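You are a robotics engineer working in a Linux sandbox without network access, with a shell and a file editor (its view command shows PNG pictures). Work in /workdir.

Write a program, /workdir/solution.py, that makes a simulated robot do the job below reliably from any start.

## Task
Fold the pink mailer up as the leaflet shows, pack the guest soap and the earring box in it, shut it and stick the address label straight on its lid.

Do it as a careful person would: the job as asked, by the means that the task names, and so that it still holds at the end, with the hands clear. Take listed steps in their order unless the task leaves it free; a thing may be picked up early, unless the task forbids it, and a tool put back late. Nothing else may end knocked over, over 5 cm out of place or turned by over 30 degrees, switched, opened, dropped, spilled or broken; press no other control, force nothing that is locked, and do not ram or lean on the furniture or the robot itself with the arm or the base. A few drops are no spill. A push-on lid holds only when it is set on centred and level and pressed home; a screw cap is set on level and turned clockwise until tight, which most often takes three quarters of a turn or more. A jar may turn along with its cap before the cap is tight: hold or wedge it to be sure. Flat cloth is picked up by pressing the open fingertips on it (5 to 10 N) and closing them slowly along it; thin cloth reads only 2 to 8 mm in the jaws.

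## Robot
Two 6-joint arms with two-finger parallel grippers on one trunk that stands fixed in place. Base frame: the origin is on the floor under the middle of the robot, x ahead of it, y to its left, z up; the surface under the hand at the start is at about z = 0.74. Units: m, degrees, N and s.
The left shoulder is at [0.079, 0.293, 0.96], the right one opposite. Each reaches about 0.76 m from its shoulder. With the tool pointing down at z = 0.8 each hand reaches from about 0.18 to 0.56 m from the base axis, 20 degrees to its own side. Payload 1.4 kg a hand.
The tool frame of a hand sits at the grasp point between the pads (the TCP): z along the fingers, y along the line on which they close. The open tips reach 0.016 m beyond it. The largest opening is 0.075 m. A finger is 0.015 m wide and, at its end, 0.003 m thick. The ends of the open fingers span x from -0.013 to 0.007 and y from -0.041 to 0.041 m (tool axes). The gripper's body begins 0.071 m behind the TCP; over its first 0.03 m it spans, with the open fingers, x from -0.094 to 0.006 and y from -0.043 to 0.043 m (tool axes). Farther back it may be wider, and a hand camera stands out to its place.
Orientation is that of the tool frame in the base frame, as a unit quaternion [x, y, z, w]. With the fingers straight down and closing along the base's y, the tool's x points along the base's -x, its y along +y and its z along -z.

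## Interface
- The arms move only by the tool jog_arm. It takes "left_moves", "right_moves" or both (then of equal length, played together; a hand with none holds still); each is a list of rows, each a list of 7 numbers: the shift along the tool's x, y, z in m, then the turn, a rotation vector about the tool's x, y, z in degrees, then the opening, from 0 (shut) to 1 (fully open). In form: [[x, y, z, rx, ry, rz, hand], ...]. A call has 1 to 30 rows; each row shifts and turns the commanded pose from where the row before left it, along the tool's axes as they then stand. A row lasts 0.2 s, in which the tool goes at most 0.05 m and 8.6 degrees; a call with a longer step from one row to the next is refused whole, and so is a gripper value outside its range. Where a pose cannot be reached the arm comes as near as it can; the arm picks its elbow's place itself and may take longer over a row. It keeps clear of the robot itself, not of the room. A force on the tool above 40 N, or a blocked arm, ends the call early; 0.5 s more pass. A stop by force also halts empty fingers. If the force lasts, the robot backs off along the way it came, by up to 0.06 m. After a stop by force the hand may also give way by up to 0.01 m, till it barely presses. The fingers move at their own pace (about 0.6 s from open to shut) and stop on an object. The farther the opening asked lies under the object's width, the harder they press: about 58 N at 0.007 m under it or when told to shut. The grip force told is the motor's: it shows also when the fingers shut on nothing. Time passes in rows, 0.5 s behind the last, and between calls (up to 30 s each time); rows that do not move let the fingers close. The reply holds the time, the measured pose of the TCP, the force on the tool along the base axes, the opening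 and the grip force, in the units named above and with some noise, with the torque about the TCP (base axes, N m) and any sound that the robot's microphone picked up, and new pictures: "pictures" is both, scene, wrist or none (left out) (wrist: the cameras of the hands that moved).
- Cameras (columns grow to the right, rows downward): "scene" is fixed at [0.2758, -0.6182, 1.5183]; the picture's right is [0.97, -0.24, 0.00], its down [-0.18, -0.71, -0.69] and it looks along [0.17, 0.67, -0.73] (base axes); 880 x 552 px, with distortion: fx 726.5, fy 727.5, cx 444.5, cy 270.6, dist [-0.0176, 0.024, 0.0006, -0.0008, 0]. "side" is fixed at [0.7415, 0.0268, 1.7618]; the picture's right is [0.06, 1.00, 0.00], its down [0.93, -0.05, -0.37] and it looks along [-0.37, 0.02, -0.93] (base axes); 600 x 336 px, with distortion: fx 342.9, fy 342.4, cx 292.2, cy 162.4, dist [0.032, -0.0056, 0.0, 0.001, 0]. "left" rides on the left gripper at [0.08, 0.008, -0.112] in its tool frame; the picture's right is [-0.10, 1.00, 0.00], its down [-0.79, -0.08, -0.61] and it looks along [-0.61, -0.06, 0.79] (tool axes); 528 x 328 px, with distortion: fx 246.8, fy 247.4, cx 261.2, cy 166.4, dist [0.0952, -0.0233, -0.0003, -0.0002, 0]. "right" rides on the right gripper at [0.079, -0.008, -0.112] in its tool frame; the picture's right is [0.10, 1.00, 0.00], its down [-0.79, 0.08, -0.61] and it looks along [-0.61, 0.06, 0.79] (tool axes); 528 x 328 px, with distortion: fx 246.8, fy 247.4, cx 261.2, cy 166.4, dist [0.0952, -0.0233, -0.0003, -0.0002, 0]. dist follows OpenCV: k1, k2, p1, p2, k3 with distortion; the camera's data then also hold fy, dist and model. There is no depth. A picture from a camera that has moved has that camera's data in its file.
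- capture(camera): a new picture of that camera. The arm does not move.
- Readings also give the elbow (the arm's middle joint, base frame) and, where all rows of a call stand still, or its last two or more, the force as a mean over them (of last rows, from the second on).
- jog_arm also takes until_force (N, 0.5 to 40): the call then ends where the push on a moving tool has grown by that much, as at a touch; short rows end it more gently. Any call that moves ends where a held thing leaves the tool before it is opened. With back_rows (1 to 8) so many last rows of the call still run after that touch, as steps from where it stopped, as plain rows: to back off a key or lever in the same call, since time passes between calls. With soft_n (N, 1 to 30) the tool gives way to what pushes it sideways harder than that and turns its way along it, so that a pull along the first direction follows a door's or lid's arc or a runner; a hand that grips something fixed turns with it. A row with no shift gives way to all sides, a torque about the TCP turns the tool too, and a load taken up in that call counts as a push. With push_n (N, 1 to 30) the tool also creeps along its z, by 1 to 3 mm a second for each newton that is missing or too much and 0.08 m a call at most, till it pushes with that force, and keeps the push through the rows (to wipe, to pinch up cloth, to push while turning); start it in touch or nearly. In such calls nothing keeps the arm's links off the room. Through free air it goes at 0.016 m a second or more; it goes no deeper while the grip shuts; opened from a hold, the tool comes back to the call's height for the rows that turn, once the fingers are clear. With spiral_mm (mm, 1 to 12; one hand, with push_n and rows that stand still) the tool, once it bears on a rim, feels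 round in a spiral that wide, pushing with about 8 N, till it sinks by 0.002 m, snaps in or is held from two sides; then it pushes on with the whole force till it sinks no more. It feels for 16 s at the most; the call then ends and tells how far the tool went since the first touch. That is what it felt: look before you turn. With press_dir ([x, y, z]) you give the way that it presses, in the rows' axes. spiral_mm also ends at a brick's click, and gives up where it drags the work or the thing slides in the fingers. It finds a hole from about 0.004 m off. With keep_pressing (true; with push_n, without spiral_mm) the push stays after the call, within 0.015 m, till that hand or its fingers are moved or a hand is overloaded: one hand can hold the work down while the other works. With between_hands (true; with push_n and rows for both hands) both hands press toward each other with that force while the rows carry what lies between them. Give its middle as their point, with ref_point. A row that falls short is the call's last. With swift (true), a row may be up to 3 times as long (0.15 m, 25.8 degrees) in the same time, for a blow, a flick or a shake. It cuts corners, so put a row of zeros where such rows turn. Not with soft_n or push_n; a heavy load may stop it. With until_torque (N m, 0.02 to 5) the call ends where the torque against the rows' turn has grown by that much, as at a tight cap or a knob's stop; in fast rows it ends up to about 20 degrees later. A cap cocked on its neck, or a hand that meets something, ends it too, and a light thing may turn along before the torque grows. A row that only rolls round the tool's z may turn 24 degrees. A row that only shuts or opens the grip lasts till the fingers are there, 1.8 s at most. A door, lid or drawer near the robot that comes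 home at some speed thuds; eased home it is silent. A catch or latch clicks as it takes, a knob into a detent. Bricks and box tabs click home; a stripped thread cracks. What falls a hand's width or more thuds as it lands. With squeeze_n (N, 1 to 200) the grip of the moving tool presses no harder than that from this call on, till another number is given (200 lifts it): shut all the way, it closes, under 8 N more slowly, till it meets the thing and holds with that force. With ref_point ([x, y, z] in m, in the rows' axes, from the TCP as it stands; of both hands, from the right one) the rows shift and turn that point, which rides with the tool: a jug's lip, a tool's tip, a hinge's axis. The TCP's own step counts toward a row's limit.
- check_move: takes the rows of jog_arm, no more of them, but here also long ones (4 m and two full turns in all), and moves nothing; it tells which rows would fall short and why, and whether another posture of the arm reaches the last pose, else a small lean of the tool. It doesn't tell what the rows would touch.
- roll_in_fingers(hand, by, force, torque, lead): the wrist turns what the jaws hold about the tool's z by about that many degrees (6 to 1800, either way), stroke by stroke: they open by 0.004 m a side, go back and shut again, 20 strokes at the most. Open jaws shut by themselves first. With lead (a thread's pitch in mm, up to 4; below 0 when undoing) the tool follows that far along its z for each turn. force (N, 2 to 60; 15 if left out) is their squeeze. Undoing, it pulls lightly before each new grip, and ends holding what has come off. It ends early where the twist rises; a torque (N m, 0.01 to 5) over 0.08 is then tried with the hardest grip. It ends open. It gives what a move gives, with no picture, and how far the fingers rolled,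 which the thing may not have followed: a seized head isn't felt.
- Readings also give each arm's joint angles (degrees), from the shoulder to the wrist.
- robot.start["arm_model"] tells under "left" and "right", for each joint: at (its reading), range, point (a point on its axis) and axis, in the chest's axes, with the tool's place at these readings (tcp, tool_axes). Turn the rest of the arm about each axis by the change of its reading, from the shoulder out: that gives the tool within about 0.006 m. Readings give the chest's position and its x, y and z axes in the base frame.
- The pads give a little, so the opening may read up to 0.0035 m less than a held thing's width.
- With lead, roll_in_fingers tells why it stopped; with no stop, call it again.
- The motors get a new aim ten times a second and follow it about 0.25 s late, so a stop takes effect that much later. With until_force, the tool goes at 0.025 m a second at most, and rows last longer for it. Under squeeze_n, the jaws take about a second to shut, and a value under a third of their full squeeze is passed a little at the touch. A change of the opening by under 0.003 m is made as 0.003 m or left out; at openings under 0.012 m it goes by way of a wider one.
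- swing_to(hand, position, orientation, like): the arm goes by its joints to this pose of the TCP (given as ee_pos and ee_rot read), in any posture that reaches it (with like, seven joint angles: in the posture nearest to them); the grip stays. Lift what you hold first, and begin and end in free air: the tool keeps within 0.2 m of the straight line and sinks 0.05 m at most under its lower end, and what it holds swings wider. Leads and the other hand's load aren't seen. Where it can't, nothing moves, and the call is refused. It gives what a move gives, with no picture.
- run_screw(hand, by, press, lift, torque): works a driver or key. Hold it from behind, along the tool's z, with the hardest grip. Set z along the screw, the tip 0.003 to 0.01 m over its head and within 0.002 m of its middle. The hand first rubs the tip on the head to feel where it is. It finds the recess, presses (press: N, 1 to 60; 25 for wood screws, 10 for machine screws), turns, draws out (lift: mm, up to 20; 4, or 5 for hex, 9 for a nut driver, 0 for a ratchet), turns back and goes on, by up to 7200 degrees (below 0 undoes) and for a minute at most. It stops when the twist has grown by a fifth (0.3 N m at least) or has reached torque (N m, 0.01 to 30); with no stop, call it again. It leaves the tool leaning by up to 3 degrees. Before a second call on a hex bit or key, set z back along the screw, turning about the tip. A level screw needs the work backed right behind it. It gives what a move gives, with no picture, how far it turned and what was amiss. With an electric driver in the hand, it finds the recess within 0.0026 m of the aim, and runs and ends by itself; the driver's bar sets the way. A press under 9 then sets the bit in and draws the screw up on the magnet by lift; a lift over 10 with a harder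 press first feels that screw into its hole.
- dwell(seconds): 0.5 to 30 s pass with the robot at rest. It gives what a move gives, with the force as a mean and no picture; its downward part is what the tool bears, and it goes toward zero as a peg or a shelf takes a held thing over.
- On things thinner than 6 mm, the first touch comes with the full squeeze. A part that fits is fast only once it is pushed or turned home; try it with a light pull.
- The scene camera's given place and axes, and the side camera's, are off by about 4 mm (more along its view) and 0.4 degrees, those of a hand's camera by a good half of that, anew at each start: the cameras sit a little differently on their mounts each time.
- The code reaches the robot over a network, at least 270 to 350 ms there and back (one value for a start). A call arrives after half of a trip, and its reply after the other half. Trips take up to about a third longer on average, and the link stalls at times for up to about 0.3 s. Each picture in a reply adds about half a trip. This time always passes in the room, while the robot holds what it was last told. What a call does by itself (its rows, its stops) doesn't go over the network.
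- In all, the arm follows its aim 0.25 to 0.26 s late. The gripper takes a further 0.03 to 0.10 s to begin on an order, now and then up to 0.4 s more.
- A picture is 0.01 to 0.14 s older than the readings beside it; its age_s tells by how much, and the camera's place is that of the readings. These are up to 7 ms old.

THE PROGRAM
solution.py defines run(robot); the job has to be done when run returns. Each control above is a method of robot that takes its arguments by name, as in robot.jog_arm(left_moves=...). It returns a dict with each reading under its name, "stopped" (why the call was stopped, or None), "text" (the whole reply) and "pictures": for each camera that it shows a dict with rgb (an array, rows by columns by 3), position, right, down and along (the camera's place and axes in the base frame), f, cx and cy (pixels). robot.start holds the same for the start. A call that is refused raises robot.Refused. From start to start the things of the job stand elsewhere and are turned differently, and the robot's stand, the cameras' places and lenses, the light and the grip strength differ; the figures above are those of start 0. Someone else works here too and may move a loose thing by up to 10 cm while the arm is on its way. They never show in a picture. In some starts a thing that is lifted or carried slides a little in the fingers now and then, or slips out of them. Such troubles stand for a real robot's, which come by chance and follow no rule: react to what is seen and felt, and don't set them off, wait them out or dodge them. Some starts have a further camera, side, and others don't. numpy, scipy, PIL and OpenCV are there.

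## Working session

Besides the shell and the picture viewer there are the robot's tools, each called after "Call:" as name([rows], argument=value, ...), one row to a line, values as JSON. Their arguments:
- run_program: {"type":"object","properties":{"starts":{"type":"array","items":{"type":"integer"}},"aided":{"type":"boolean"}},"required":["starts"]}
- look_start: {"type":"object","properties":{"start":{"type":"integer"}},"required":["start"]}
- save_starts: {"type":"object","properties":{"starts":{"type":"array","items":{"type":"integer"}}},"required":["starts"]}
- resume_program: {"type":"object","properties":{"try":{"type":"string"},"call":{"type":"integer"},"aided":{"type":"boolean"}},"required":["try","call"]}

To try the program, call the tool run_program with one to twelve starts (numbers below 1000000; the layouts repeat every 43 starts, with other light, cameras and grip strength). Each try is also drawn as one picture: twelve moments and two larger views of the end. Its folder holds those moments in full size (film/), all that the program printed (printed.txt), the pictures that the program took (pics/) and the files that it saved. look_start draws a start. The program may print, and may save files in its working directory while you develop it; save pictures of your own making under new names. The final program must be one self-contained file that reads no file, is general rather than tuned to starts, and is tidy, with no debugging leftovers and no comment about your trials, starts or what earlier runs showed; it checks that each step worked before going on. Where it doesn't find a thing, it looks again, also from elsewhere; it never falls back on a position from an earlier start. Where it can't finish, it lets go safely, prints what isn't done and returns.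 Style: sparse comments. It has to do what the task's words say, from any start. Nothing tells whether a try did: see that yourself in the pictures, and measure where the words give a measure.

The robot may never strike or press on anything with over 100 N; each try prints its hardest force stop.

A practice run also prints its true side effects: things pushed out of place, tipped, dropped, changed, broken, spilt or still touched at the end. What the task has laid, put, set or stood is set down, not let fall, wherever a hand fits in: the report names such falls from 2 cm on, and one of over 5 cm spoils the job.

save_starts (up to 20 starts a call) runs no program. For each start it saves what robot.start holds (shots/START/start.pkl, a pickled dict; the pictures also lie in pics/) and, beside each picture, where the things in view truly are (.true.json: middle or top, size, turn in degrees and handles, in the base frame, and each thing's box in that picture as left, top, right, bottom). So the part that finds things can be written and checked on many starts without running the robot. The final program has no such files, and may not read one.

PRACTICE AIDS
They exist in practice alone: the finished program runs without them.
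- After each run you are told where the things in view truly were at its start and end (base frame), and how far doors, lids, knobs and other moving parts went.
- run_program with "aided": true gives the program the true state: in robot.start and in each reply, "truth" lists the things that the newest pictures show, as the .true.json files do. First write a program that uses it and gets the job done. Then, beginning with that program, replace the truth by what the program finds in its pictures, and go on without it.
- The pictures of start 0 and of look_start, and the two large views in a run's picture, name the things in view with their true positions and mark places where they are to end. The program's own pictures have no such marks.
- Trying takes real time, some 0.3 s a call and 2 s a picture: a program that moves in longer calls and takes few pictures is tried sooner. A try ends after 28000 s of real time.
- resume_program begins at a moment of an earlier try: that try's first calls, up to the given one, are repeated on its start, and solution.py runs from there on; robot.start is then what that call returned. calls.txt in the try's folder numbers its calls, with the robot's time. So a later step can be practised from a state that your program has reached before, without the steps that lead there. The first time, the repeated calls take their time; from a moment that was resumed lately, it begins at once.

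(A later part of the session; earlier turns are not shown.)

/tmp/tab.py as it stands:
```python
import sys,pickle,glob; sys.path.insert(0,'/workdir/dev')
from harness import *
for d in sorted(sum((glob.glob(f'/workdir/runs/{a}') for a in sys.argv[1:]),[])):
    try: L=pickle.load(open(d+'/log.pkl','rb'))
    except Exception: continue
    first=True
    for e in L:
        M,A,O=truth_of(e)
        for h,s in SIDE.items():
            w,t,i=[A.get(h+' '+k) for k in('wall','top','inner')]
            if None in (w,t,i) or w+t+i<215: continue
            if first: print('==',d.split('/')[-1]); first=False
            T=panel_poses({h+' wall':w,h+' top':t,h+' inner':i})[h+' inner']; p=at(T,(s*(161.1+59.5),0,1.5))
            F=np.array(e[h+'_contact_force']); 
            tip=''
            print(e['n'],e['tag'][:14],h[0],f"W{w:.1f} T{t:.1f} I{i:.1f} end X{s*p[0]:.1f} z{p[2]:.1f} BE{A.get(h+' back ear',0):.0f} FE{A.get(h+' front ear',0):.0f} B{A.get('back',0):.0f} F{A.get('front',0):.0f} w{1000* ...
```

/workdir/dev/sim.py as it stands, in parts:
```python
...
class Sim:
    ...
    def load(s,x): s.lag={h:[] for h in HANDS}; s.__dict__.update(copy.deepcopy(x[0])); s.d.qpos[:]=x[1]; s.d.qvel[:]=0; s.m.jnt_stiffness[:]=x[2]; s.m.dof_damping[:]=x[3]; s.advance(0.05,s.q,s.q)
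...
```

Call:
resume_program(try="044_start4", call=78, aided=true)

```text
start 4: the program ran to its end; ended at 379 s after 44 calls; force stops 1, the hardest at 40 N; side effects: none; picture: runs/052_start4/film.png
truly, at the start (base frame, m): pink mailer middle [0.468, 0.057, 0.741], turned -105.0 degrees; guest soap middle [0.55, 0.389, 0.749], turned 145.0 degrees; pink mailer inside top [0.472, 0.056, 0.743], turned -105.0 degrees; earring box middle [0.404, 0.296, 0.749], turned -113.0 degrees; address label middle [0.543, -0.255, 0.815], turned -104.0 degrees; pink mailer left front ear middle [0.418, 0.186, 0.741], turned to -0.0 degrees (shut 90.0, open 0.0); pink mailer right front ear middle [0.362, -0.031, 0.741], turned to -0.0 degrees (shut 90.0, open 0.0); pink mailer front wall middle [0.389, 0.078, 0.741], turned to 0.0 degrees (shut 90.0, open 0.0); pink mailer left outer wall middle [0.499, 0.177, 0.741], turned to -0.0 degrees (shut 90.0, open 0.0); pink mailer left wall top middle [0.508, 0.21, 0.741], turned to -0.0 degrees (shut 90.0, open 0.0); pink mailer left inner wall middle [0.516, 0.242, 0.741], turned to -0.0 degrees (shut 90.0, open 0.0); pink mailer right inner wall middle [0.42, -0.127, 0.741], turned to -0.0 degrees (shut 90.0, open 0.0); pink mailer right wall top middle [0.429, -0.095, 0.741], turned to -0.0 degrees (shut 90.0, open 0.0); pink mailer right outer wall middle [0.437, -0.063, 0.741], turned to -0.0 degrees (shut 90.0, open 0.0); pink mailer left back ear middle [0.574, 0.146, 0.741], turned to 0.0 degrees (shut 90.0, open 0.0); pink mailer right back ear middle [0.518, -0.072, 0.741], turned to 0.0 degrees (shut 90.0, open 0.0)
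truly, at the end (base frame, m): pink mailer middle [0.465, 0.05, 0.78], turned -93.0 degrees; guest soap middle [0.55, 0.389, 0.749], turned 145.0 degrees; pink mailer inside top [0.469, 0.05, 0.778], turned -93.0 degrees; earring box middle [0.404, 0.296, 0.749], turned -113.0 degrees; address label middle [0.543, -0.255, 0.815], turned -104.0 degrees; pink mailer left front ear middle [0.472, 0.141, 0.827], turned to 86.4 degrees (shut 90.0, open 0.0); pink mailer left wall top middle [0.51, 0.18, 0.814], turned to 37.6 degrees (shut 90.0, open 0.0); pink mailer left outer wall middle [0.489, 0.162, 0.796], turned to 50.7 degrees (shut 90.0, open 0.0); pink mailer left inner wall middle [0.52, 0.152, 0.823], turned to 69.5 degrees (shut 90.0, open 0.0); pink mailer right wall top middle [0.496, -0.084, 0.814], turned to 43.9 degrees (shut 90.0, open 0.0); pink mailer right front ear middle [0.462, -0.04, 0.827], turned to 89.3 degrees (shut 90.0, open 0.0); pink mailer right outer wall middle [0.476, -0.064, 0.796], turned to 50.7 degrees (shut 90.0, open 0.0); pink mailer right inner wall middle [0.507, -0.056, 0.823], turned to 64.7 degrees (shut 90.0, open 0.0); pink mailer front wall middle [0.45, 0.051, 0.842], turned to 80.8 degrees (shut 90.0, open 0.0); pink mailer left back ear middle [0.534, 0.141, 0.764], turned to 77.2 degrees (shut 90.0, open 0.0); pink mailer right back ear middle [0.523, -0.045, 0.764], turned to 86.0 degrees (shut 90.0, open 0.0)
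truly, parts that move: pink mailer left front ear turns from 90 (shut) to 0 (open) degrees: -0 at the start, -0 to 91.1 on the way, 86.4 at the end; pink mailer right front ear turns from 90 (shut) to 0 (open) degrees: -0 at the start, -0 to 95.3 on the way, 89.3 at the end; pink mailer front wall turns from 90 (shut) to 0 (open) degrees: 0 at the start, 0 to 91.4 on the way, 80.8 at the end; pink mailer left outer wall turns from 90 (shut) to 0 (open) degrees: -0 at the start, -0 to 90.5 on the way, 50.7 at the end; pink mailer left wall top turns from 90 (shut) to 0 (open) degrees: -0 at the start, -0 to 72 on the way, 37.6 at the end; pink mailer left inner wall turns from 90 (shut) to 0 (open) degrees: -0 at the start, -0 to 117.9 on the way, 69.5 at the end; pink mailer right inner wall turns from 90 (shut) to 0 (open) degrees: -0 at the start, -0 to 111.5 on the way, 64.7 at the end; pink mailer right wall top turns from 90 (shut) to 0 (open) degrees: -0 at the start, -0 to 80.5 on the way, 43.9 at the end
```

```bash
cd /workdir; cut -c1-200 runs/052_start4/log.txt | sed 's/ L[BF]E=[0-9]*//g; s/ R[BF]E=[0-9]*//g; s/ [LR]Wg=-*0//g'; python /tmp/tab.py '052_*' | awk '{print $1,$3,$5,$6,$8,$9,$14,$15,$16,$17}' | awk '{k=$2; v=$3$4$7$8; if (last[k]!=v) print; last[k]=v}' | paste - - 
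```

```text
79 260s trim_back:367 r[91.1 25.8 40.1] F[ 2 -4 11] w2.0 M(-1,-5,-1) B=86 F=78 LI=1 LT=1 L=0 RI=1 RT=1 RW=34
80 265s roll_side:400 l[-195.6   21.8   49.7] F[ 0 -1  2] w0.0 M(-1,-5,-1) B=86 LI=1 LT=1 LW=34 L=0 RI=1 RT=1 RW=34
81 269s roll_side:404 l[-81.3  24.8  63.3] F[-2 -3  4] w69.8 M(-1,-5,-1) LI=14 LT=54 LW=90 RT=1 RW=34
82 273s roll_side:407 l[-76.2  29.5  28.5] F[-1 -1  3] w35.7 M(0,-5,-1) LI=76 LT=72 LW=89 RI=1 RT=1 RW=34
83 282s roll_side:409 l[-88.   24.5  34.2] F[-3 -5  8] w8.6 M(1,-7,0) LI=114 LT=66 LW=90 RT=1 RW=34
84 285s let_go:458 r[ 89.4  10.6 111.9] F[ 1  1 -3] w30.0 M(1,-7,0) B=81 LI=114 LT=66 LW=90 RT=1
85 289s push_front:420 r[ 50.6 -69.   49.8] F[ 2 -2  2] w0.0 M(-1,-5,-1) B=81 F=81 LI=114 LT=66 LW=90 RW=34
86 292s push_front:422 l[-90.4  27.3  32.3] F[2 4 9] w8.9 r[ 56.4 -38.2  57.7] F[-1 -4  0] w0.0 M(1,4,4,t1) B=81 F=91 LI=115 LT=65 LW=90 RW=34
87 294s push_front:423 l[-89.4  31.4  34.3] F[-3 -4  8] w8.6 r[ 46.3 -80.9  60.7] F[-2  3 -3] w0.0 M(-0,2,1) B=80 F=91 LI=115 LT=65 LW=90 L=0 RW=34
88 294s walls:51 M(-0,2,1) B=80 F=91 LI=115 LT=65 LW=90 L=0 RT=1 RW=34
89 301s take_back_ear:352 r[89.1 35.3 46.7] F[ 4 -6  2] w2.0 M(-2,-5,-1) LI=115 LT=65 LW=90 RI=1 RT=1 RW=34
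90 303s press:47 r[88.7 23.9 39.4] F[ 1 -2 20] w2.0 M(-2,-5,-1) LI=115 LT=64 LW=90 LWg=-1 RI=1 RT=1 RW=34
91 306s press:47 r[88.3 23.6 38.7] F[ 3  1 20] w2.0 M(-1,-5,-1) LI=115 LT=64 LW=90 LWg=-2 RI=1 RT=1 RW=34
92 308s lock_side:445 l[-88.7  29.2  35.2] F[-2 -1  3] w8.6 M(-1,-4,-1) LI=116 LT=64 LW=90 LWg=-2 RI=1 RT=1 RW=34
93 311s lock_side:447 l[-91.5  27.7  31. ] F[ -4 -10  25] w8.6 M(-1,-4,-1) LI=116 LT=64 LW=90 LWg=-2 RI=1 RT=1 RW=34
94 313s lock_side:447 l[-93.6  26.8  22.5] F[ -6 -13  34] w8.7 M(-1,-4,-1) LI=115 LT=64 LW=90 LWg=-2 RI=1 RT=1 RW=34
95 315s lock_side:449 l[-91.5  32.2  29.4] F[-2 -8 21] w8.9 M(-1,-3,-1) LI=115 LT=65 LW=90 LWg=-2 RI=1 RT=1 RW=34
   locked False 9
96 315s lock:28 M(-1,-3,-1) LI=115 LT=65 LW=90 LWg=-2 RT=1 RW=34
97 320s pinch_anew:454 l[-90.5  26.8  35.9] F[-1 -2  0] w8.3 M(-1,-5,-1) LI=117 LT=63 LW=90 LWg=-2 RT=1 RW=34
98 322s lock_side:445 l[-91.   26.5  35.8] F[2 2 0] w8.8 M(-1,-5,-1) LI=117 LT=63 LW=90 LWg=-2 RT=1 RW=34
99 325s lock_side:447 l[-92.9  21.6  27.6] F[ 0 -1 19] w8.8 M(-1,-5,-1) LI=117 LT=63 LW=90 LWg=-2 RT=1 RW=34
100 327s lock_side:447 l[-94.2  20.1  19.6] F[ 1  0 19] w8.9 M(-1,-5,-1) LI=116 LT=64 LW=90 RI=1 RT=1 RW=34
101 329s lock_side:449 l[-90.7  24.9  23.7] F[-3 -5 13] w8.3 M(-1,-5,-1) LI=116 LT=64 LW=90 RI=1 RT=1 RW=34
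   locked False 14
102 329s lock:28 M(-1,-5,-1) LI=116 LT=64 LW=90 RI=1 RT=1 RW=34
103 334s pinch_anew:454 l[-91.2  24.2  33.8] F[3 4 0] w8.3 M(-1,-5,-1) LI=118 LT=62 LW=90 LWg=-2 RT=1 RW=34
104 336s lock_side:445 l[-91.4  24.1  34. ] F[1 0 0] w9.0 M(-1,-5,-1) LI=118 LT=62 LW=90 LWg=-2 RT=1 RW=34
105 338s lock_side:447 l[-91.6  22.7  27.4] F[1 0 9] w9.0 M(-1,-5,-1) LI=118 LT=62 LW=90 LWg=-2 RT=1 RW=34
106 341s lock_side:447 l[-91.9  20.4  18.2] F[1 2 9] w9.1 M(-1,-5,-1) LI=117 LT=62 LW=90 RI=1 RT=1 RW=34
107 343s lock_side:449 l[-91.2  22.   18.9] F[-1 -4 16] w8.3 M(-1,-5,-1) LI=117 LT=63 LW=90 RI=1 RT=1 RW=34
   locked False 5
108 343s lock:28 M(-1,-5,-1) LI=117 LT=63 LW=90 RI=1 RT=1 RW=34
109 347s let_go:458 r[ 85.1   6.3 111. ] F[-1  1 -3] w30.0 M(-1,-5,-1) B=91 LI=117 LT=63 LW=90 LWg=-2 RT=1
110 347s walls:56 M(-1,-5,-1) B=91 LI=117 LT=63 LW=90 LWg=-2 RT=1
111 351s roll_side:400 r[193.4  18.9  51.9] F[ 0 -1  3] w0.0 M(-1,-5,-1) B=91 F=81 LI=117 LT=63 LW=90 LWg=-2 RI=1 RT=1 RW=34
112 356s roll_side:404 r[81.3 23.4 61.9] F[ 3 -2  5] w69.7 M(-1,-5,-1) LI=117 LT=63 LW=90 RI=13 RT=56 RW=90
113 359s roll_side:407 r[73.9 28.2 29.3] F[-1  2  3] w37.0 M(-2,-5,-1) B=88 LI=117 LT=63 LW=90 RI=65 RT=80 RW=90
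114 363s roll_side:409 r[86.7 24.2 34.8] F[1 1 5] w8.6 M(-2,-4,-1) LI=117 LT=63 LW=90 RI=112 RT=68 RW=90
115 366s lock_side:445 r[86.5 26.  35.2] F[ 3 -3  5] w8.6 M(-2,-4,-1) LI=117 LT=62 LW=90 RI=112 RT=68 RW=90
116 368s lock_side:447 r[89.  24.5 28.3] F[ 5 -9 26] w8.8 M(-2,-4,0) LI=117 LT=62 LW=90 RI=111 RT=69 RW=90
117 370s lock_side:447 r[88.3 28.5 33.7] F[ 4 -8 14] w8.8 M(-3,-3,0) LI=117 LT=62 LW=90 RI=111 RT=69 RW=90 STOP row 7 (right hand): the force on the tool passed its l
TROUBLE walls stopped in row 7 (right hand): the force on the tool passed its limit at 40 N (the readings are from after the stop); the commanded pose is now the measured one ['walls:57', 'lock:28', '
118 372s clear:192 l[-91.2  24.8  20.7] F[1 1 2] w30.2 r[87.9 26.8 29.7] F[0 0 2] w30.8 M(-3,-3,0) LI=108 LT=58 LW=89 RI=99 RT=65 RW=89
119 376s clear:194 l[-204.4  -28.9  146.6] F[ 0 -1  0] w74.6 r[209.6 -38.5 135.2] F[-1 -1 -1] w75.0 M(-27,28,-4,t48) F=81 LI=70 LT=38 LW=51 RI=65 RT=44 RW=51
120 378s settle:573 l[-204.3  -28.9  146.6] F[1 0 0] w74.6 r[209.6 -38.5 135.2] F[ 0 -2  0] w75.0 M(-27,28,-4,t48) F=81 LI=70 LT=38 LW=51 RI=65 RT=44 RW=51
121 379s settle:573 l[-204.4  -28.9  146.6] F[ 0 -1  0] w74.6 r[208.2 -40.3 140.2] F[-1  3  0] w75.0 M(-27,28,-4,t48) F=81 LI=70 LT=38 LW=51 RI=65 RT=44 RW=51
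122 379s attempt:10 M(-1,-5,-1,t48) F=81 LI=70 LT=38 LW=51 RI=65 RT=44 RW=51
wall 1345
82 l T72.0 I76.3 X55.8 z14.6 w35.7 g1 Fz3 	83 l T66.3 I113.6 X86.9 z5.7 w8.6 g29 Fz8 
84 l T66.2 I113.7 X87.0 z5.7 w8.6 g29 Fz9 	86 l T65.2 I114.6 X86.9 z5.8 w8.9 g31 Fz9 
87 l T64.7 I115.1 X86.9 z5.9 w8.6 g29 Fz8 	89 l T64.6 I115.2 X86.9 z5.9 w8.6 g29 Fz7 
90 l T64.5 I115.3 X86.9 z5.9 w8.6 g29 Fz7 	92 l T64.2 I115.6 X86.9 z5.9 w8.6 g28 Fz4 
93 l T64.0 I115.8 X86.9 z5.9 w8.6 g28 Fz25 	94 l T64.5 I115.3 X86.9 z5.9 w8.7 g29 Fz34 
95 l T64.7 I115.1 X86.9 z5.9 w8.9 g31 Fz21 	97 l T62.9 I116.8 X86.9 z6.1 w8.3 g60 Fz-0 
98 l T62.9 I116.9 X87.0 z6.1 w8.8 g15 Fz-0 	99 l T62.9 I116.8 X86.9 z6.1 w8.8 g16 Fz19 
100 l T63.6 I116.1 X86.9 z6.0 w8.9 g16 Fz19 	101 l T63.8 I116.1 X87.1 z6.0 w8.3 g60 Fz13 
103 l T62.0 I117.7 X87.0 z6.2 w8.3 g60 Fz0 	104 l T61.8 I117.9 X87.0 z6.2 w9.0 g6 Fz0 
105 l T61.9 I117.7 X86.9 z6.2 w9.0 g7 Fz9 	106 l T62.3 I117.3 X86.8 z6.1 w9.1 g7 Fz9 
107 l T62.6 I117.1 X86.9 z6.1 w8.3 g60 Fz16 	109 l T62.8 I117.0 X87.0 z6.1 w8.3 g60 Fz16 
113 r T80.5 I65.0 X52.9 z14.6 w37.0 g0 Fz4 	114 l T62.6 I117.2 X87.0 z6.1 w8.3 g60 Fz15 
114 r T68.5 I111.5 X87.0 z5.5 w8.6 g33 Fz5 	115 l T62.5 I117.3 X87.0 z6.1 w8.3 g60 Fz13 
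116 l T62.4 I117.4 X87.0 z6.1 w8.3 g60 Fz13 	116 r T68.8 I111.2 X86.9 z5.4 w8.8 g34 Fz26 
117 l T62.3 I117.4 X86.9 z6.1 w8.3 g60 Fz2 	117 r T69.3 I110.7 X86.9 z5.4 w8.8 g34 Fz14 
118 l T58.3 I108.2 X73.7 z8.4 w30.2 g1 Fz2 	118 r T65.3 I99.2 X71.3 z8.4 w30.8 g0 Fz2 
```

```bash
cd /workdir; python /tmp/tab.py '044_*' | awk '{if($1=="==")print $2; else print $1,$3,$4,$5,$6,$8,$9,$12,$13,$14,$15,$16,$17}' | grep -v " r W" | paste - - | cut -c1-200 | head -60; grep -n "def lock_side" -A22 dev/job_ctx12.py
```

```text
044_start13	89 l W89.5 T66.5 I85.0 X58.8 z13.2 B0 F0 w37.2 g0 Fz2 
90 l W90.0 T66.2 I113.7 X87.0 z5.7 B0 F0 w8.4 g52 Fz0 	91 l W90.1 T64.5 I115.2 X86.8 z5.9 B0 F0 w8.8 g23 Fz7 
92 l W90.4 T61.9 I117.8 X87.0 z6.2 B0 F0 w12.2 g23 Fz15 	93 l W90.4 T62.6 I117.1 X86.9 z6.1 B0 F0 w17.0 g23 Fz14 
94 l W90.4 T62.8 I116.9 X86.9 z6.1 B0 F0 w18.5 g22 Fz13 	95 l W90.4 T59.0 I120.6 X87.0 z6.5 B0 F0 w8.6 g50 Fz4 
96 l W90.4 T59.1 I120.4 X86.9 z6.4 B0 F0 w8.7 g53 Fz0 	97 l W90.4 T59.5 I120.1 X87.0 z6.4 B0 F0 w9.3 g23 Fz2 
98 l W90.4 T61.1 I118.5 X86.9 z6.2 B0 F0 w9.5 g21 Fz9 	99 l W90.4 T62.8 I117.0 X87.0 z6.1 B0 F0 w13.4 g24 Fz12 
100 l W90.4 T63.9 I115.9 X87.0 z5.9 B0 F0 w18.7 g23 Fz11 	101 l W90.4 T59.1 I120.5 X87.0 z6.4 B0 F0 w8.7 g52 Fz0 
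102 l W90.4 T60.2 I119.4 X86.9 z6.3 B0 F0 w9.5 g9 Fz3 	103 l W90.4 T60.7 I118.9 X86.9 z6.3 B0 F0 w9.5 g9 Fz8 
104 l W90.4 T61.2 I118.4 X86.9 z6.2 B0 F0 w9.6 g10 Fz11 	105 l W90.2 T61.8 I117.9 X87.0 z6.2 B0 F0 w9.2 g52 Fz6 
106 l W90.3 T63.1 I116.7 X87.0 z6.0 B0 F0 w8.4 g52 Fz7 	107 l W90.3 T63.1 I116.7 X87.0 z6.0 B90 F80 w8.4 g52 Fz6 
108 l W90.3 T63.1 I116.7 X87.0 z6.0 B90 F80 w8.3 g52 Fz7 	109 l W90.3 T62.8 I117.0 X87.0 z6.1 B0 F0 w8.3 g52 Fz7 
110 l W90.3 T62.6 I117.2 X87.0 z6.1 B0 F80 w8.4 g52 Fz8 	111 l W90.3 T62.4 I117.3 X86.9 z6.1 B0 F80 w8.4 g52 Fz3 
112 l W90.3 T62.1 I117.6 X87.0 z6.1 B0 F81 w8.4 g52 Fz2 	044_start18
107 l W88.6 T57.8 I93.6 X59.4 z14.7 B0 F0 w36.9 g1 Fz3 	108 l W90.4 T57.3 I122.2 X87.0 z6.6 B0 F0 w8.3 g52 Fz0 
109 l W90.4 T57.1 I122.2 X86.8 z6.7 B0 F0 w8.6 g24 Fz9 	110 l W90.4 T57.5 I122.0 X87.0 z6.6 B0 F0 w11.7 g24 Fz14 
111 l W90.4 T57.6 I121.8 X86.9 z6.6 B0 F0 w16.6 g23 Fz13 	112 l W90.4 T57.6 I121.8 X86.9 z6.6 B0 F0 w21.5 g22 Fz14 
113 l W90.4 T56.6 I122.8 X87.0 z6.7 B0 F0 w8.3 g53 Fz3 	114 l W90.5 T56.0 I123.3 X86.9 z6.8 B0 F0 w8.3 g50 Fz0 
115 l W90.4 T57.2 I122.1 X86.8 z6.6 B0 F0 w8.6 g23 Fz8 	116 l W90.4 T58.0 I121.5 X87.0 z6.6 B0 F0 w11.6 g24 Fz13 
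117 l W90.4 T58.2 I121.3 X87.0 z6.5 B0 F0 w16.7 g22 Fz14 	118 l W90.4 T58.2 I121.3 X87.0 z6.5 B0 F0 w21.8 g23 Fz14 
119 l W90.4 T57.0 I122.4 X86.9 z6.7 B0 F0 w8.3 g49 Fz3 	120 l W90.4 T57.0 I121.7 X86.2 z6.7 B0 F0 w9.3 g10 Fz4 
121 l W90.4 T57.4 I121.5 X86.4 z6.6 B0 F0 w9.3 g10 Fz12 	122 l W90.4 T57.4 I121.3 X86.2 z6.6 B0 F0 w9.8 g7 Fz9 
123 l W90.4 T58.1 I121.4 X87.0 z6.6 B0 F0 w8.4 g53 Fz11 	124 l W90.4 T58.9 I120.7 X87.0 z6.5 B0 F66 w8.3 g53 Fz12 
125 l W90.4 T58.9 I120.7 X87.0 z6.5 B90 F65 w8.3 g53 Fz12 	126 l W90.4 T58.7 I120.9 X87.0 z6.5 B90 F65 w8.3 g53 Fz13 
127 l W90.4 T58.2 I121.3 X87.0 z6.5 B0 F0 w8.3 g53 Fz12 	128 l W90.4 T57.8 I121.7 X87.0 z6.6 B0 F65 w8.3 g53 Fz12 
129 l W90.4 T58.0 I121.5 X87.0 z6.6 B0 F0 w8.3 g53 Fz12 	044_start21
100 l W90.6 T58.7 I90.3 X56.7 z14.6 B0 F0 w34.8 g2 Fz6 	101 l W90.4 T56.8 I122.6 X87.0 z6.7 B0 F0 w8.4 g49 Fz3 
102 l W90.4 T57.1 I122.2 X86.8 z6.7 B0 F0 w8.7 g22 Fz12 	103 l W90.4 T57.4 I122.0 X86.9 z6.6 B0 F0 w11.9 g23 Fz17 
104 l W90.4 T57.5 I121.9 X86.9 z6.6 B0 F0 w16.8 g24 Fz15 	105 l W90.4 T57.5 I121.9 X86.9 z6.6 B0 F0 w22.0 g22 Fz16 
106 l W90.4 T56.5 I122.8 X86.9 z6.7 B0 F0 w8.1 g50 Fz7 	107 l W90.5 T56.0 I123.3 X86.9 z6.8 B0 F0 w8.4 g51 Fz-0 
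108 l W90.4 T57.4 I122.0 X86.9 z6.6 B0 F0 w8.7 g22 Fz11 	109 l W90.4 T58.4 I121.1 X87.0 z6.5 B0 F0 w11.9 g23 Fz14 
110 l W90.4 T58.7 I120.8 X86.9 z6.5 B0 F0 w16.8 g23 Fz17 	111 l W90.4 T58.9 I120.7 X87.0 z6.5 B0 F0 w22.3 g23 Fz14 
112 l W90.4 T57.4 I122.1 X87.0 z6.6 B0 F0 w8.1 g51 Fz10 	113 l W90.4 T58.8 I120.6 X86.8 z6.5 B0 F0 w9.0 g9 Fz9 
114 l W90.4 T59.7 I119.9 X87.0 z6.4 B0 F0 w9.0 g10 Fz12 	115 l W90.4 T60.2 I119.4 X86.9 z6.3 B0 F0 w9.3 g10 Fz13 
116 l W90.4 T60.3 I119.4 X87.0 z6.3 B0 F0 w8.4 g51 Fz13 	117 l W90.4 T61.1 I118.6 X87.0 z6.2 B0 F79 w8.4 g51 Fz14 
118 l W90.4 T61.1 I118.6 X87.0 z6.2 B91 F79 w8.4 g51 Fz12 	119 l W90.4 T61.1 I118.6 X87.0 z6.2 B91 F79 w8.4 g51 Fz13 
120 l W90.4 T61.0 I118.6 X86.9 z6.3 B0 F0 w8.4 g52 Fz13 	121 l W90.4 T60.9 I118.8 X87.0 z6.3 B0 F80 w8.4 g51 Fz13 
122 l W90.4 T61.0 I118.7 X87.0 z6.3 B0 F80 w8.4 g51 Fz13 	044_start25
88 l W90.5 T60.1 I91.5 X59.0 z13.3 B0 F78 w36.7 g0 Fz2 	89 l W90.4 T59.8 I119.8 X87.0 z6.4 B91 F0 w8.3 g52 Fz1 
90 l W90.4 T59.5 I120.0 X86.9 z6.4 B91 F0 w8.6 g20 Fz8 	91 l W90.4 T60.1 I119.5 X87.0 z6.3 B91 F0 w12.2 g19 Fz13 
92 l W90.4 T60.9 I118.8 X87.0 z6.3 B91 F0 w16.6 g24 Fz14 	93 l W90.4 T60.9 I118.7 X86.9 z6.3 B91 F0 w16.6 g25 Fz14 
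94 l W90.4 T57.8 I121.7 X87.0 z6.6 B91 F0 w9.0 g60 Fz2 	95 l W90.4 T58.8 I120.7 X86.9 z6.5 B91 F0 w9.0 g60 Fz-1 
96 l W90.4 T58.1 I120.0 X85.5 z6.6 B91 F0 w11.2 g21 Fz0 	97 l W90.4 T60.4 I119.2 X86.9 z6.3 B91 F0 w9.4 g18 Fz6 
98 l W90.4 T61.6 I118.1 X87.0 z6.2 B91 F0 w11.2 g21 Fz11 	99 l W90.4 T62.8 I116.9 X86.9 z6.1 B91 F0 w15.8 g22 Fz10 
100 l W90.4 T58.0 I121.5 X87.0 z6.6 B91 F0 w9.0 g60 Fz-0 	101 l W90.4 T58.8 I119.9 X86.1 z6.5 B91 F0 w10.4 g9 Fz2 
102 l W90.4 T59.1 I119.5 X86.0 z6.5 B91 F0 w10.8 g9 Fz6 	103 l W90.3 T59.8 I118.8 X85.9 z6.4 B91 F0 w10.8 g10 Fz12 
104 l W90.2 T61.4 I117.7 X86.4 z6.2 B91 F0 w10.1 g60 Fz12 	105 l W90.2 T63.9 I115.9 X87.0 z6.0 B0 F0 w8.3 g60 Fz14 
106 l W90.2 T63.9 I115.9 X87.0 z6.0 B90 F80 w8.3 g60 Fz12 	107 l W90.2 T64.0 I115.9 X87.1 z6.0 B89 F80 w8.3 g60 Fz12 
108 l W90.2 T63.7 I116.2 X87.1 z6.0 B0 F80 w8.3 g60 Fz13 	109 l W90.2 T63.7 I116.2 X87.1 z6.0 B89 F80 w8.3 g60 Fz12 
110 l W90.2 T62.7 I117.1 X87.0 z6.1 B89 F81 w8.6 g60 Fz13 	044_start36
100 l W88.4 T65.6 I84.8 X58.1 z14.6 B0 F67 w37.1 g1 Fz2 	101 l W90.0 T65.4 I114.5 X87.0 z5.8 B0 F67 w9.0 g52 Fz0 
102 l W90.0 T65.1 I114.6 X86.8 z5.9 B0 F67 w9.0 g21 Fz5 	103 l W90.0 T65.1 I114.7 X86.9 z5.9 B0 F66 w12.2 g22 Fz12 
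104 l W90.1 T65.1 I114.7 X86.9 z5.9 B0 F66 w16.6 g23 Fz11 	105 l W90.3 T62.2 I117.5 X86.9 z6.1 B0 F66 w18.9 g24 Fz12 
106 l W90.4 T57.3 I122.2 X87.0 z6.6 B0 F65 w8.3 g52 Fz8 	107 l W90.5 T56.2 I123.2 X87.0 z6.7 B0 F65 w8.3 g48 Fz0 
108 l W90.4 T57.2 I122.1 X86.8 z6.6 B0 F65 w9.0 g24 Fz3 	109 l W90.4 T57.8 I121.7 X87.0 z6.6 B0 F65 w9.6 g24 Fz9 
110 l W90.4 T58.1 I121.4 X87.0 z6.6 B0 F65 w14.1 g22 Fz11 	111 l W90.4 T58.0 I121.4 X86.9 z6.6 B0 F65 w19.5 g21 Fz11 
112 l W90.4 T56.7 I122.7 X87.0 z6.7 B0 F65 w8.3 g52 Fz6 	113 l W90.4 T54.7 I122.2 X84.5 z7.0 B0 F65 w10.6 g9 Fz6 
114 l W90.4 T54.9 I122.1 X84.6 z6.9 B0 F65 w10.6 g9 Fz12 	115 l W90.4 T54.9 I121.9 X84.4 z6.9 B0 F65 w10.9 g10 Fz14 
116 l W90.4 T57.2 I122.3 X87.0 z6.6 B0 F65 w8.6 g52 Fz7 	117 l W90.4 T58.6 I121.0 X87.0 z6.5 B0 F65 w8.3 g52 Fz9 
118 l W90.4 T58.5 I121.1 X87.1 z6.5 B90 F65 w8.3 g52 Fz8 	119 l W90.4 T58.4 I121.2 X87.1 z6.5 B90 F65 w8.3 g52 Fz9 
120 l W90.4 T57.9 I121.6 X87.0 z6.6 B0 F0 w8.3 g52 Fz9 	121 l W90.4 T57.9 I121.6 X87.0 z6.6 B90 F65 w8.3 g52 Fz8 
399:    def lock_side(self, stroke):
400-        """Rolls the pinching fingers outward, which draws the inner wall down till its tab clicks home."""
401-        s, R, locked = SIDE[stroke.hand], stroke.R, self.clicked()
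402-        stroke.finger, stroke.gap = 0, 0
403-        p = stroke.rebase().p
404-        self.run(stroke.to(force=-12 * Z, rows=2).wait(1), squeeze_n=20, pictures="wrist")
405-        locked |= self.clicked()
406-        for roll in (8, 14, 20):
407-            T = about(p * (1, 1, 0) + 38 * Z, -s * roll * Y)
408-            self.run(stroke.to(at(T, p), T[:3, :3] @ R, force=-15 * Z, moment=-0.9 * s * Y, rows=3).wait(1), pictures="wrist")
409-            locked |= self.clicked()
410-            if locked:
411-                break
412-        if locked:
413-            self.run(stroke.to(gap=30, rows=2).to(p + 3 * Z, R, rows=2), pictures="wrist")
414-        self.run(stroke.to(p, R, rows=2).to(gap=0).wait(2).to(force=-12 * Z, rows=2).wait(1), squeeze_n=200, pictures="wrist")
415-        return locked or self.clicked()
416-
417-    def let_go(self, stroke, gap=30):
418-        stroke.to(rows=1).to(gap=gap).wait(1)
419-        self.run(stroke.by(vec(0, -16, 75), step=25), pictures="wrist")
420-
421-    def in_panel(self, name):
```

```bash
cd /workdir; for r in 046 048 049; do grep -E "lock_side|roll_side:40[4-9]" runs/${r}_start4/log.txt | cut -c1-75; done; python - <<'E'
import pickle,numpy as np
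L=pickle.load(open('runs/052_start4/log.pkl','rb'))
for e in L:
    if e['n'] in (82,83,92,97,98,114):
        k=e['kw']; print(e['n'],{a:(np.round(np.array(b)[:,6]*75,1).tolist() if 'moves' in a else b) for a,b in k.items()},e['left_grasp_force'],e['right_grasp_force'],e['clock'])
E
```

```text
83 275s roll_side:404 l[-85.7  27.8  25. ] F[0 0 0] w18.8 M(0,-6,0) LBE=91 
84 277s lock_side:414 l[-87.   24.5  17.4] F[ -3 -14  29] w18.9 M(0,-6,0) L
85 280s lock_side:417 l[-88.8  22.7  17.6] F[-4 -1 17] w9.0 M(0,-6,0) LBE=9
86 282s lock_side:417 l[-90.3  20.2  13.6] F[-3 -2 27] w9.2 M(0,-6,0) LBE=9
87 284s lock_side:417 l[-91.4  19.2  10.5] F[-4 -6 34] w8.4 M(0,-6,0) LBE=9
88 286s lock_side:417 l[-90.4  24.9  17.8] F[-4 -9 21] w9.3 M(0,-6,0) LBE=9
TROUBLE walls stopped in row 3 (left hand): the force on the tool passed it
83 281s roll_side:404 l[-85.7  26.6  20.6] F[2 0 5] w19.1 M(0,-6,0) LBE=89 
84 283s roll_side:405 l[-87.8  26.1  20.9] F[-1  1  4] w8.4 M(0,-6,0) LBE=9
94 307s lock_side:428 l[-90.8  26.9  17.2] F[ 0 -2 14] w9.1 M(-1,-5,-1) LBE
95 309s lock_side:428 l[-91.1  25.8  15.8] F[-2 -4 23] w9.1 M(-1,-5,-1) LBE
96 311s lock_side:428 l[-91.2  26.1  15.3] F[-4 -7 27] w9.2 M(-1,-5,-1) LBE
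97 313s lock_side:431 l[-90.   28.5  17.2] F[ -7 -13  22] w8.5 M(-0,-5,-1) 
106 336s roll_side:404 r[86.9 25.1 20.4] F[ 0 -1  4] w19.4 M(-1,-4,-1) B=81
107 338s roll_side:405 r[88.3 24.7 20.2] F[ 3 -4  4] w8.4 M(-1,-4,-1) B=81 
108 340s lock_side:428 r[89.6 22.2 18.1] F[-4  7  7] w9.0 M(-1,-4,-1) B=81 
109 343s lock_side:428 r[89.8 20.5 16. ] F[ 1  3 17] w9.1 M(-1,-4,-2) B=81 
110 345s lock_side:428 r[90.8 21.3 15.6] F[ 1 -1 23] w9.2 M(-0,-4,-2) B=81 
111 347s lock_side:431 r[90.  24.3 18. ] F[ 5 -7 15] w8.4 M(-0,-4,-2) B=82 
83 281s roll_side:404 l[-86.2  37.4  27.6] F[ 1 -4  3] w22.1 M(-1,-4,-2) LB
84 283s roll_side:406 l[-86.4  39.3  19.1] F[ 1 -2  8] w22.3 M(-1,-4,-2) LB
85 285s roll_side:407 l[-88.7  38.6  19.1] F[1 3 8] w8.6 M(-1,-4,-2) LBE=90
95 310s lock_side:430 l[-89.3  34.2  17. ] F[-1 -1 16] w8.5 M(-1,-5,-1) LBE
96 312s lock_side:430 l[-90.3  33.1  14.6] F[-4 -8 27] w8.5 M(-1,-5,-1) LBE
97 314s lock_side:430 l[-91.   32.1  11.5] F[-4 -7 29] w8.5 M(-1,-5,-1) LBE
98 317s lock_side:433 l[-90.2  35.4  14.4] F[ -8 -15  30] w8.6 M(-1,-5,-2) 
105 336s roll_side:404 r[85.8 35.1 27. ] F[ 0 -3  1] w21.5 M(-1,-4,-1) LBE=
106 338s roll_side:406 r[85.4 38.4 18.4] F[ 3 -6  8] w21.5 M(-1,-4,-1) B=82
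107 340s roll_side:407 r[89.  38.  18.3] F[ 4 -5 11] w8.5 M(-1,-3,-1) LBE=9
108 343s lock_side:430 r[88.7 35.7 16.2] F[ 5 -3 23] w9.1 M(-1,-3,-1) LBE=9
109 345s lock_side:430 r[91.3 35.6 13.2] F[ 1 -4 27] w9.1 M(-1,-3,-1) LBE=9
110 347s lock_side:430 r[91.5 35.  10.3] F[ 4 -5 31] w9.2 M(-1,-3,-1) LBE=9
111 349s lock_side:433 r[91.4 37.2 12.6] F[ 5 -9 30] w8.4 M(-1,-3,-1) LBE=9
82 {'left_moves': [70.0, 68.2, 66.5, 64.8, 63.0, 60.7, 58.3, 56.0, 51.0, 46.0, 37.0], 'pictures': 'wrist', 'squeeze_n': 200} 0.8 59.6 273.1
83 {'left_moves': [37.0, 31.0, 25.0, 25.0, 12.5, 0.0, 0.0, 0.0, 0.0], 'pictures': 'wrist'} 28.7 59.8 281.6
92 {'left_moves': [0.0, 0.0, 0.0, 0.0, 0.0, 0.0], 'pictures': 'wrist', 'squeeze_n': 9} 28.5 60.1 308.3
97 {'left_moves': [0.0, 0.0, 17.0, 17.0, 17.0, 17.0, 17.0, 17.0, 17.0, 0.0, 0.0, 0.0, 0.0], 'pictures': 'wrist', 'squeeze_n': 200} 59.9 60.4 320.1
98 {'left_moves': [0.0, 0.0, 0.0, 0.0, 0.0, 0.0], 'pictures': 'wrist', 'squeeze_n': 14} 15.3 59.8 322.3
114 {'right_moves': [37.0, 31.0, 25.0, 25.0, 12.5, 0.0, 0.0, 0.0, 0.0], 'pictures': 'wrist'} 60.4 33.0 363.3
```

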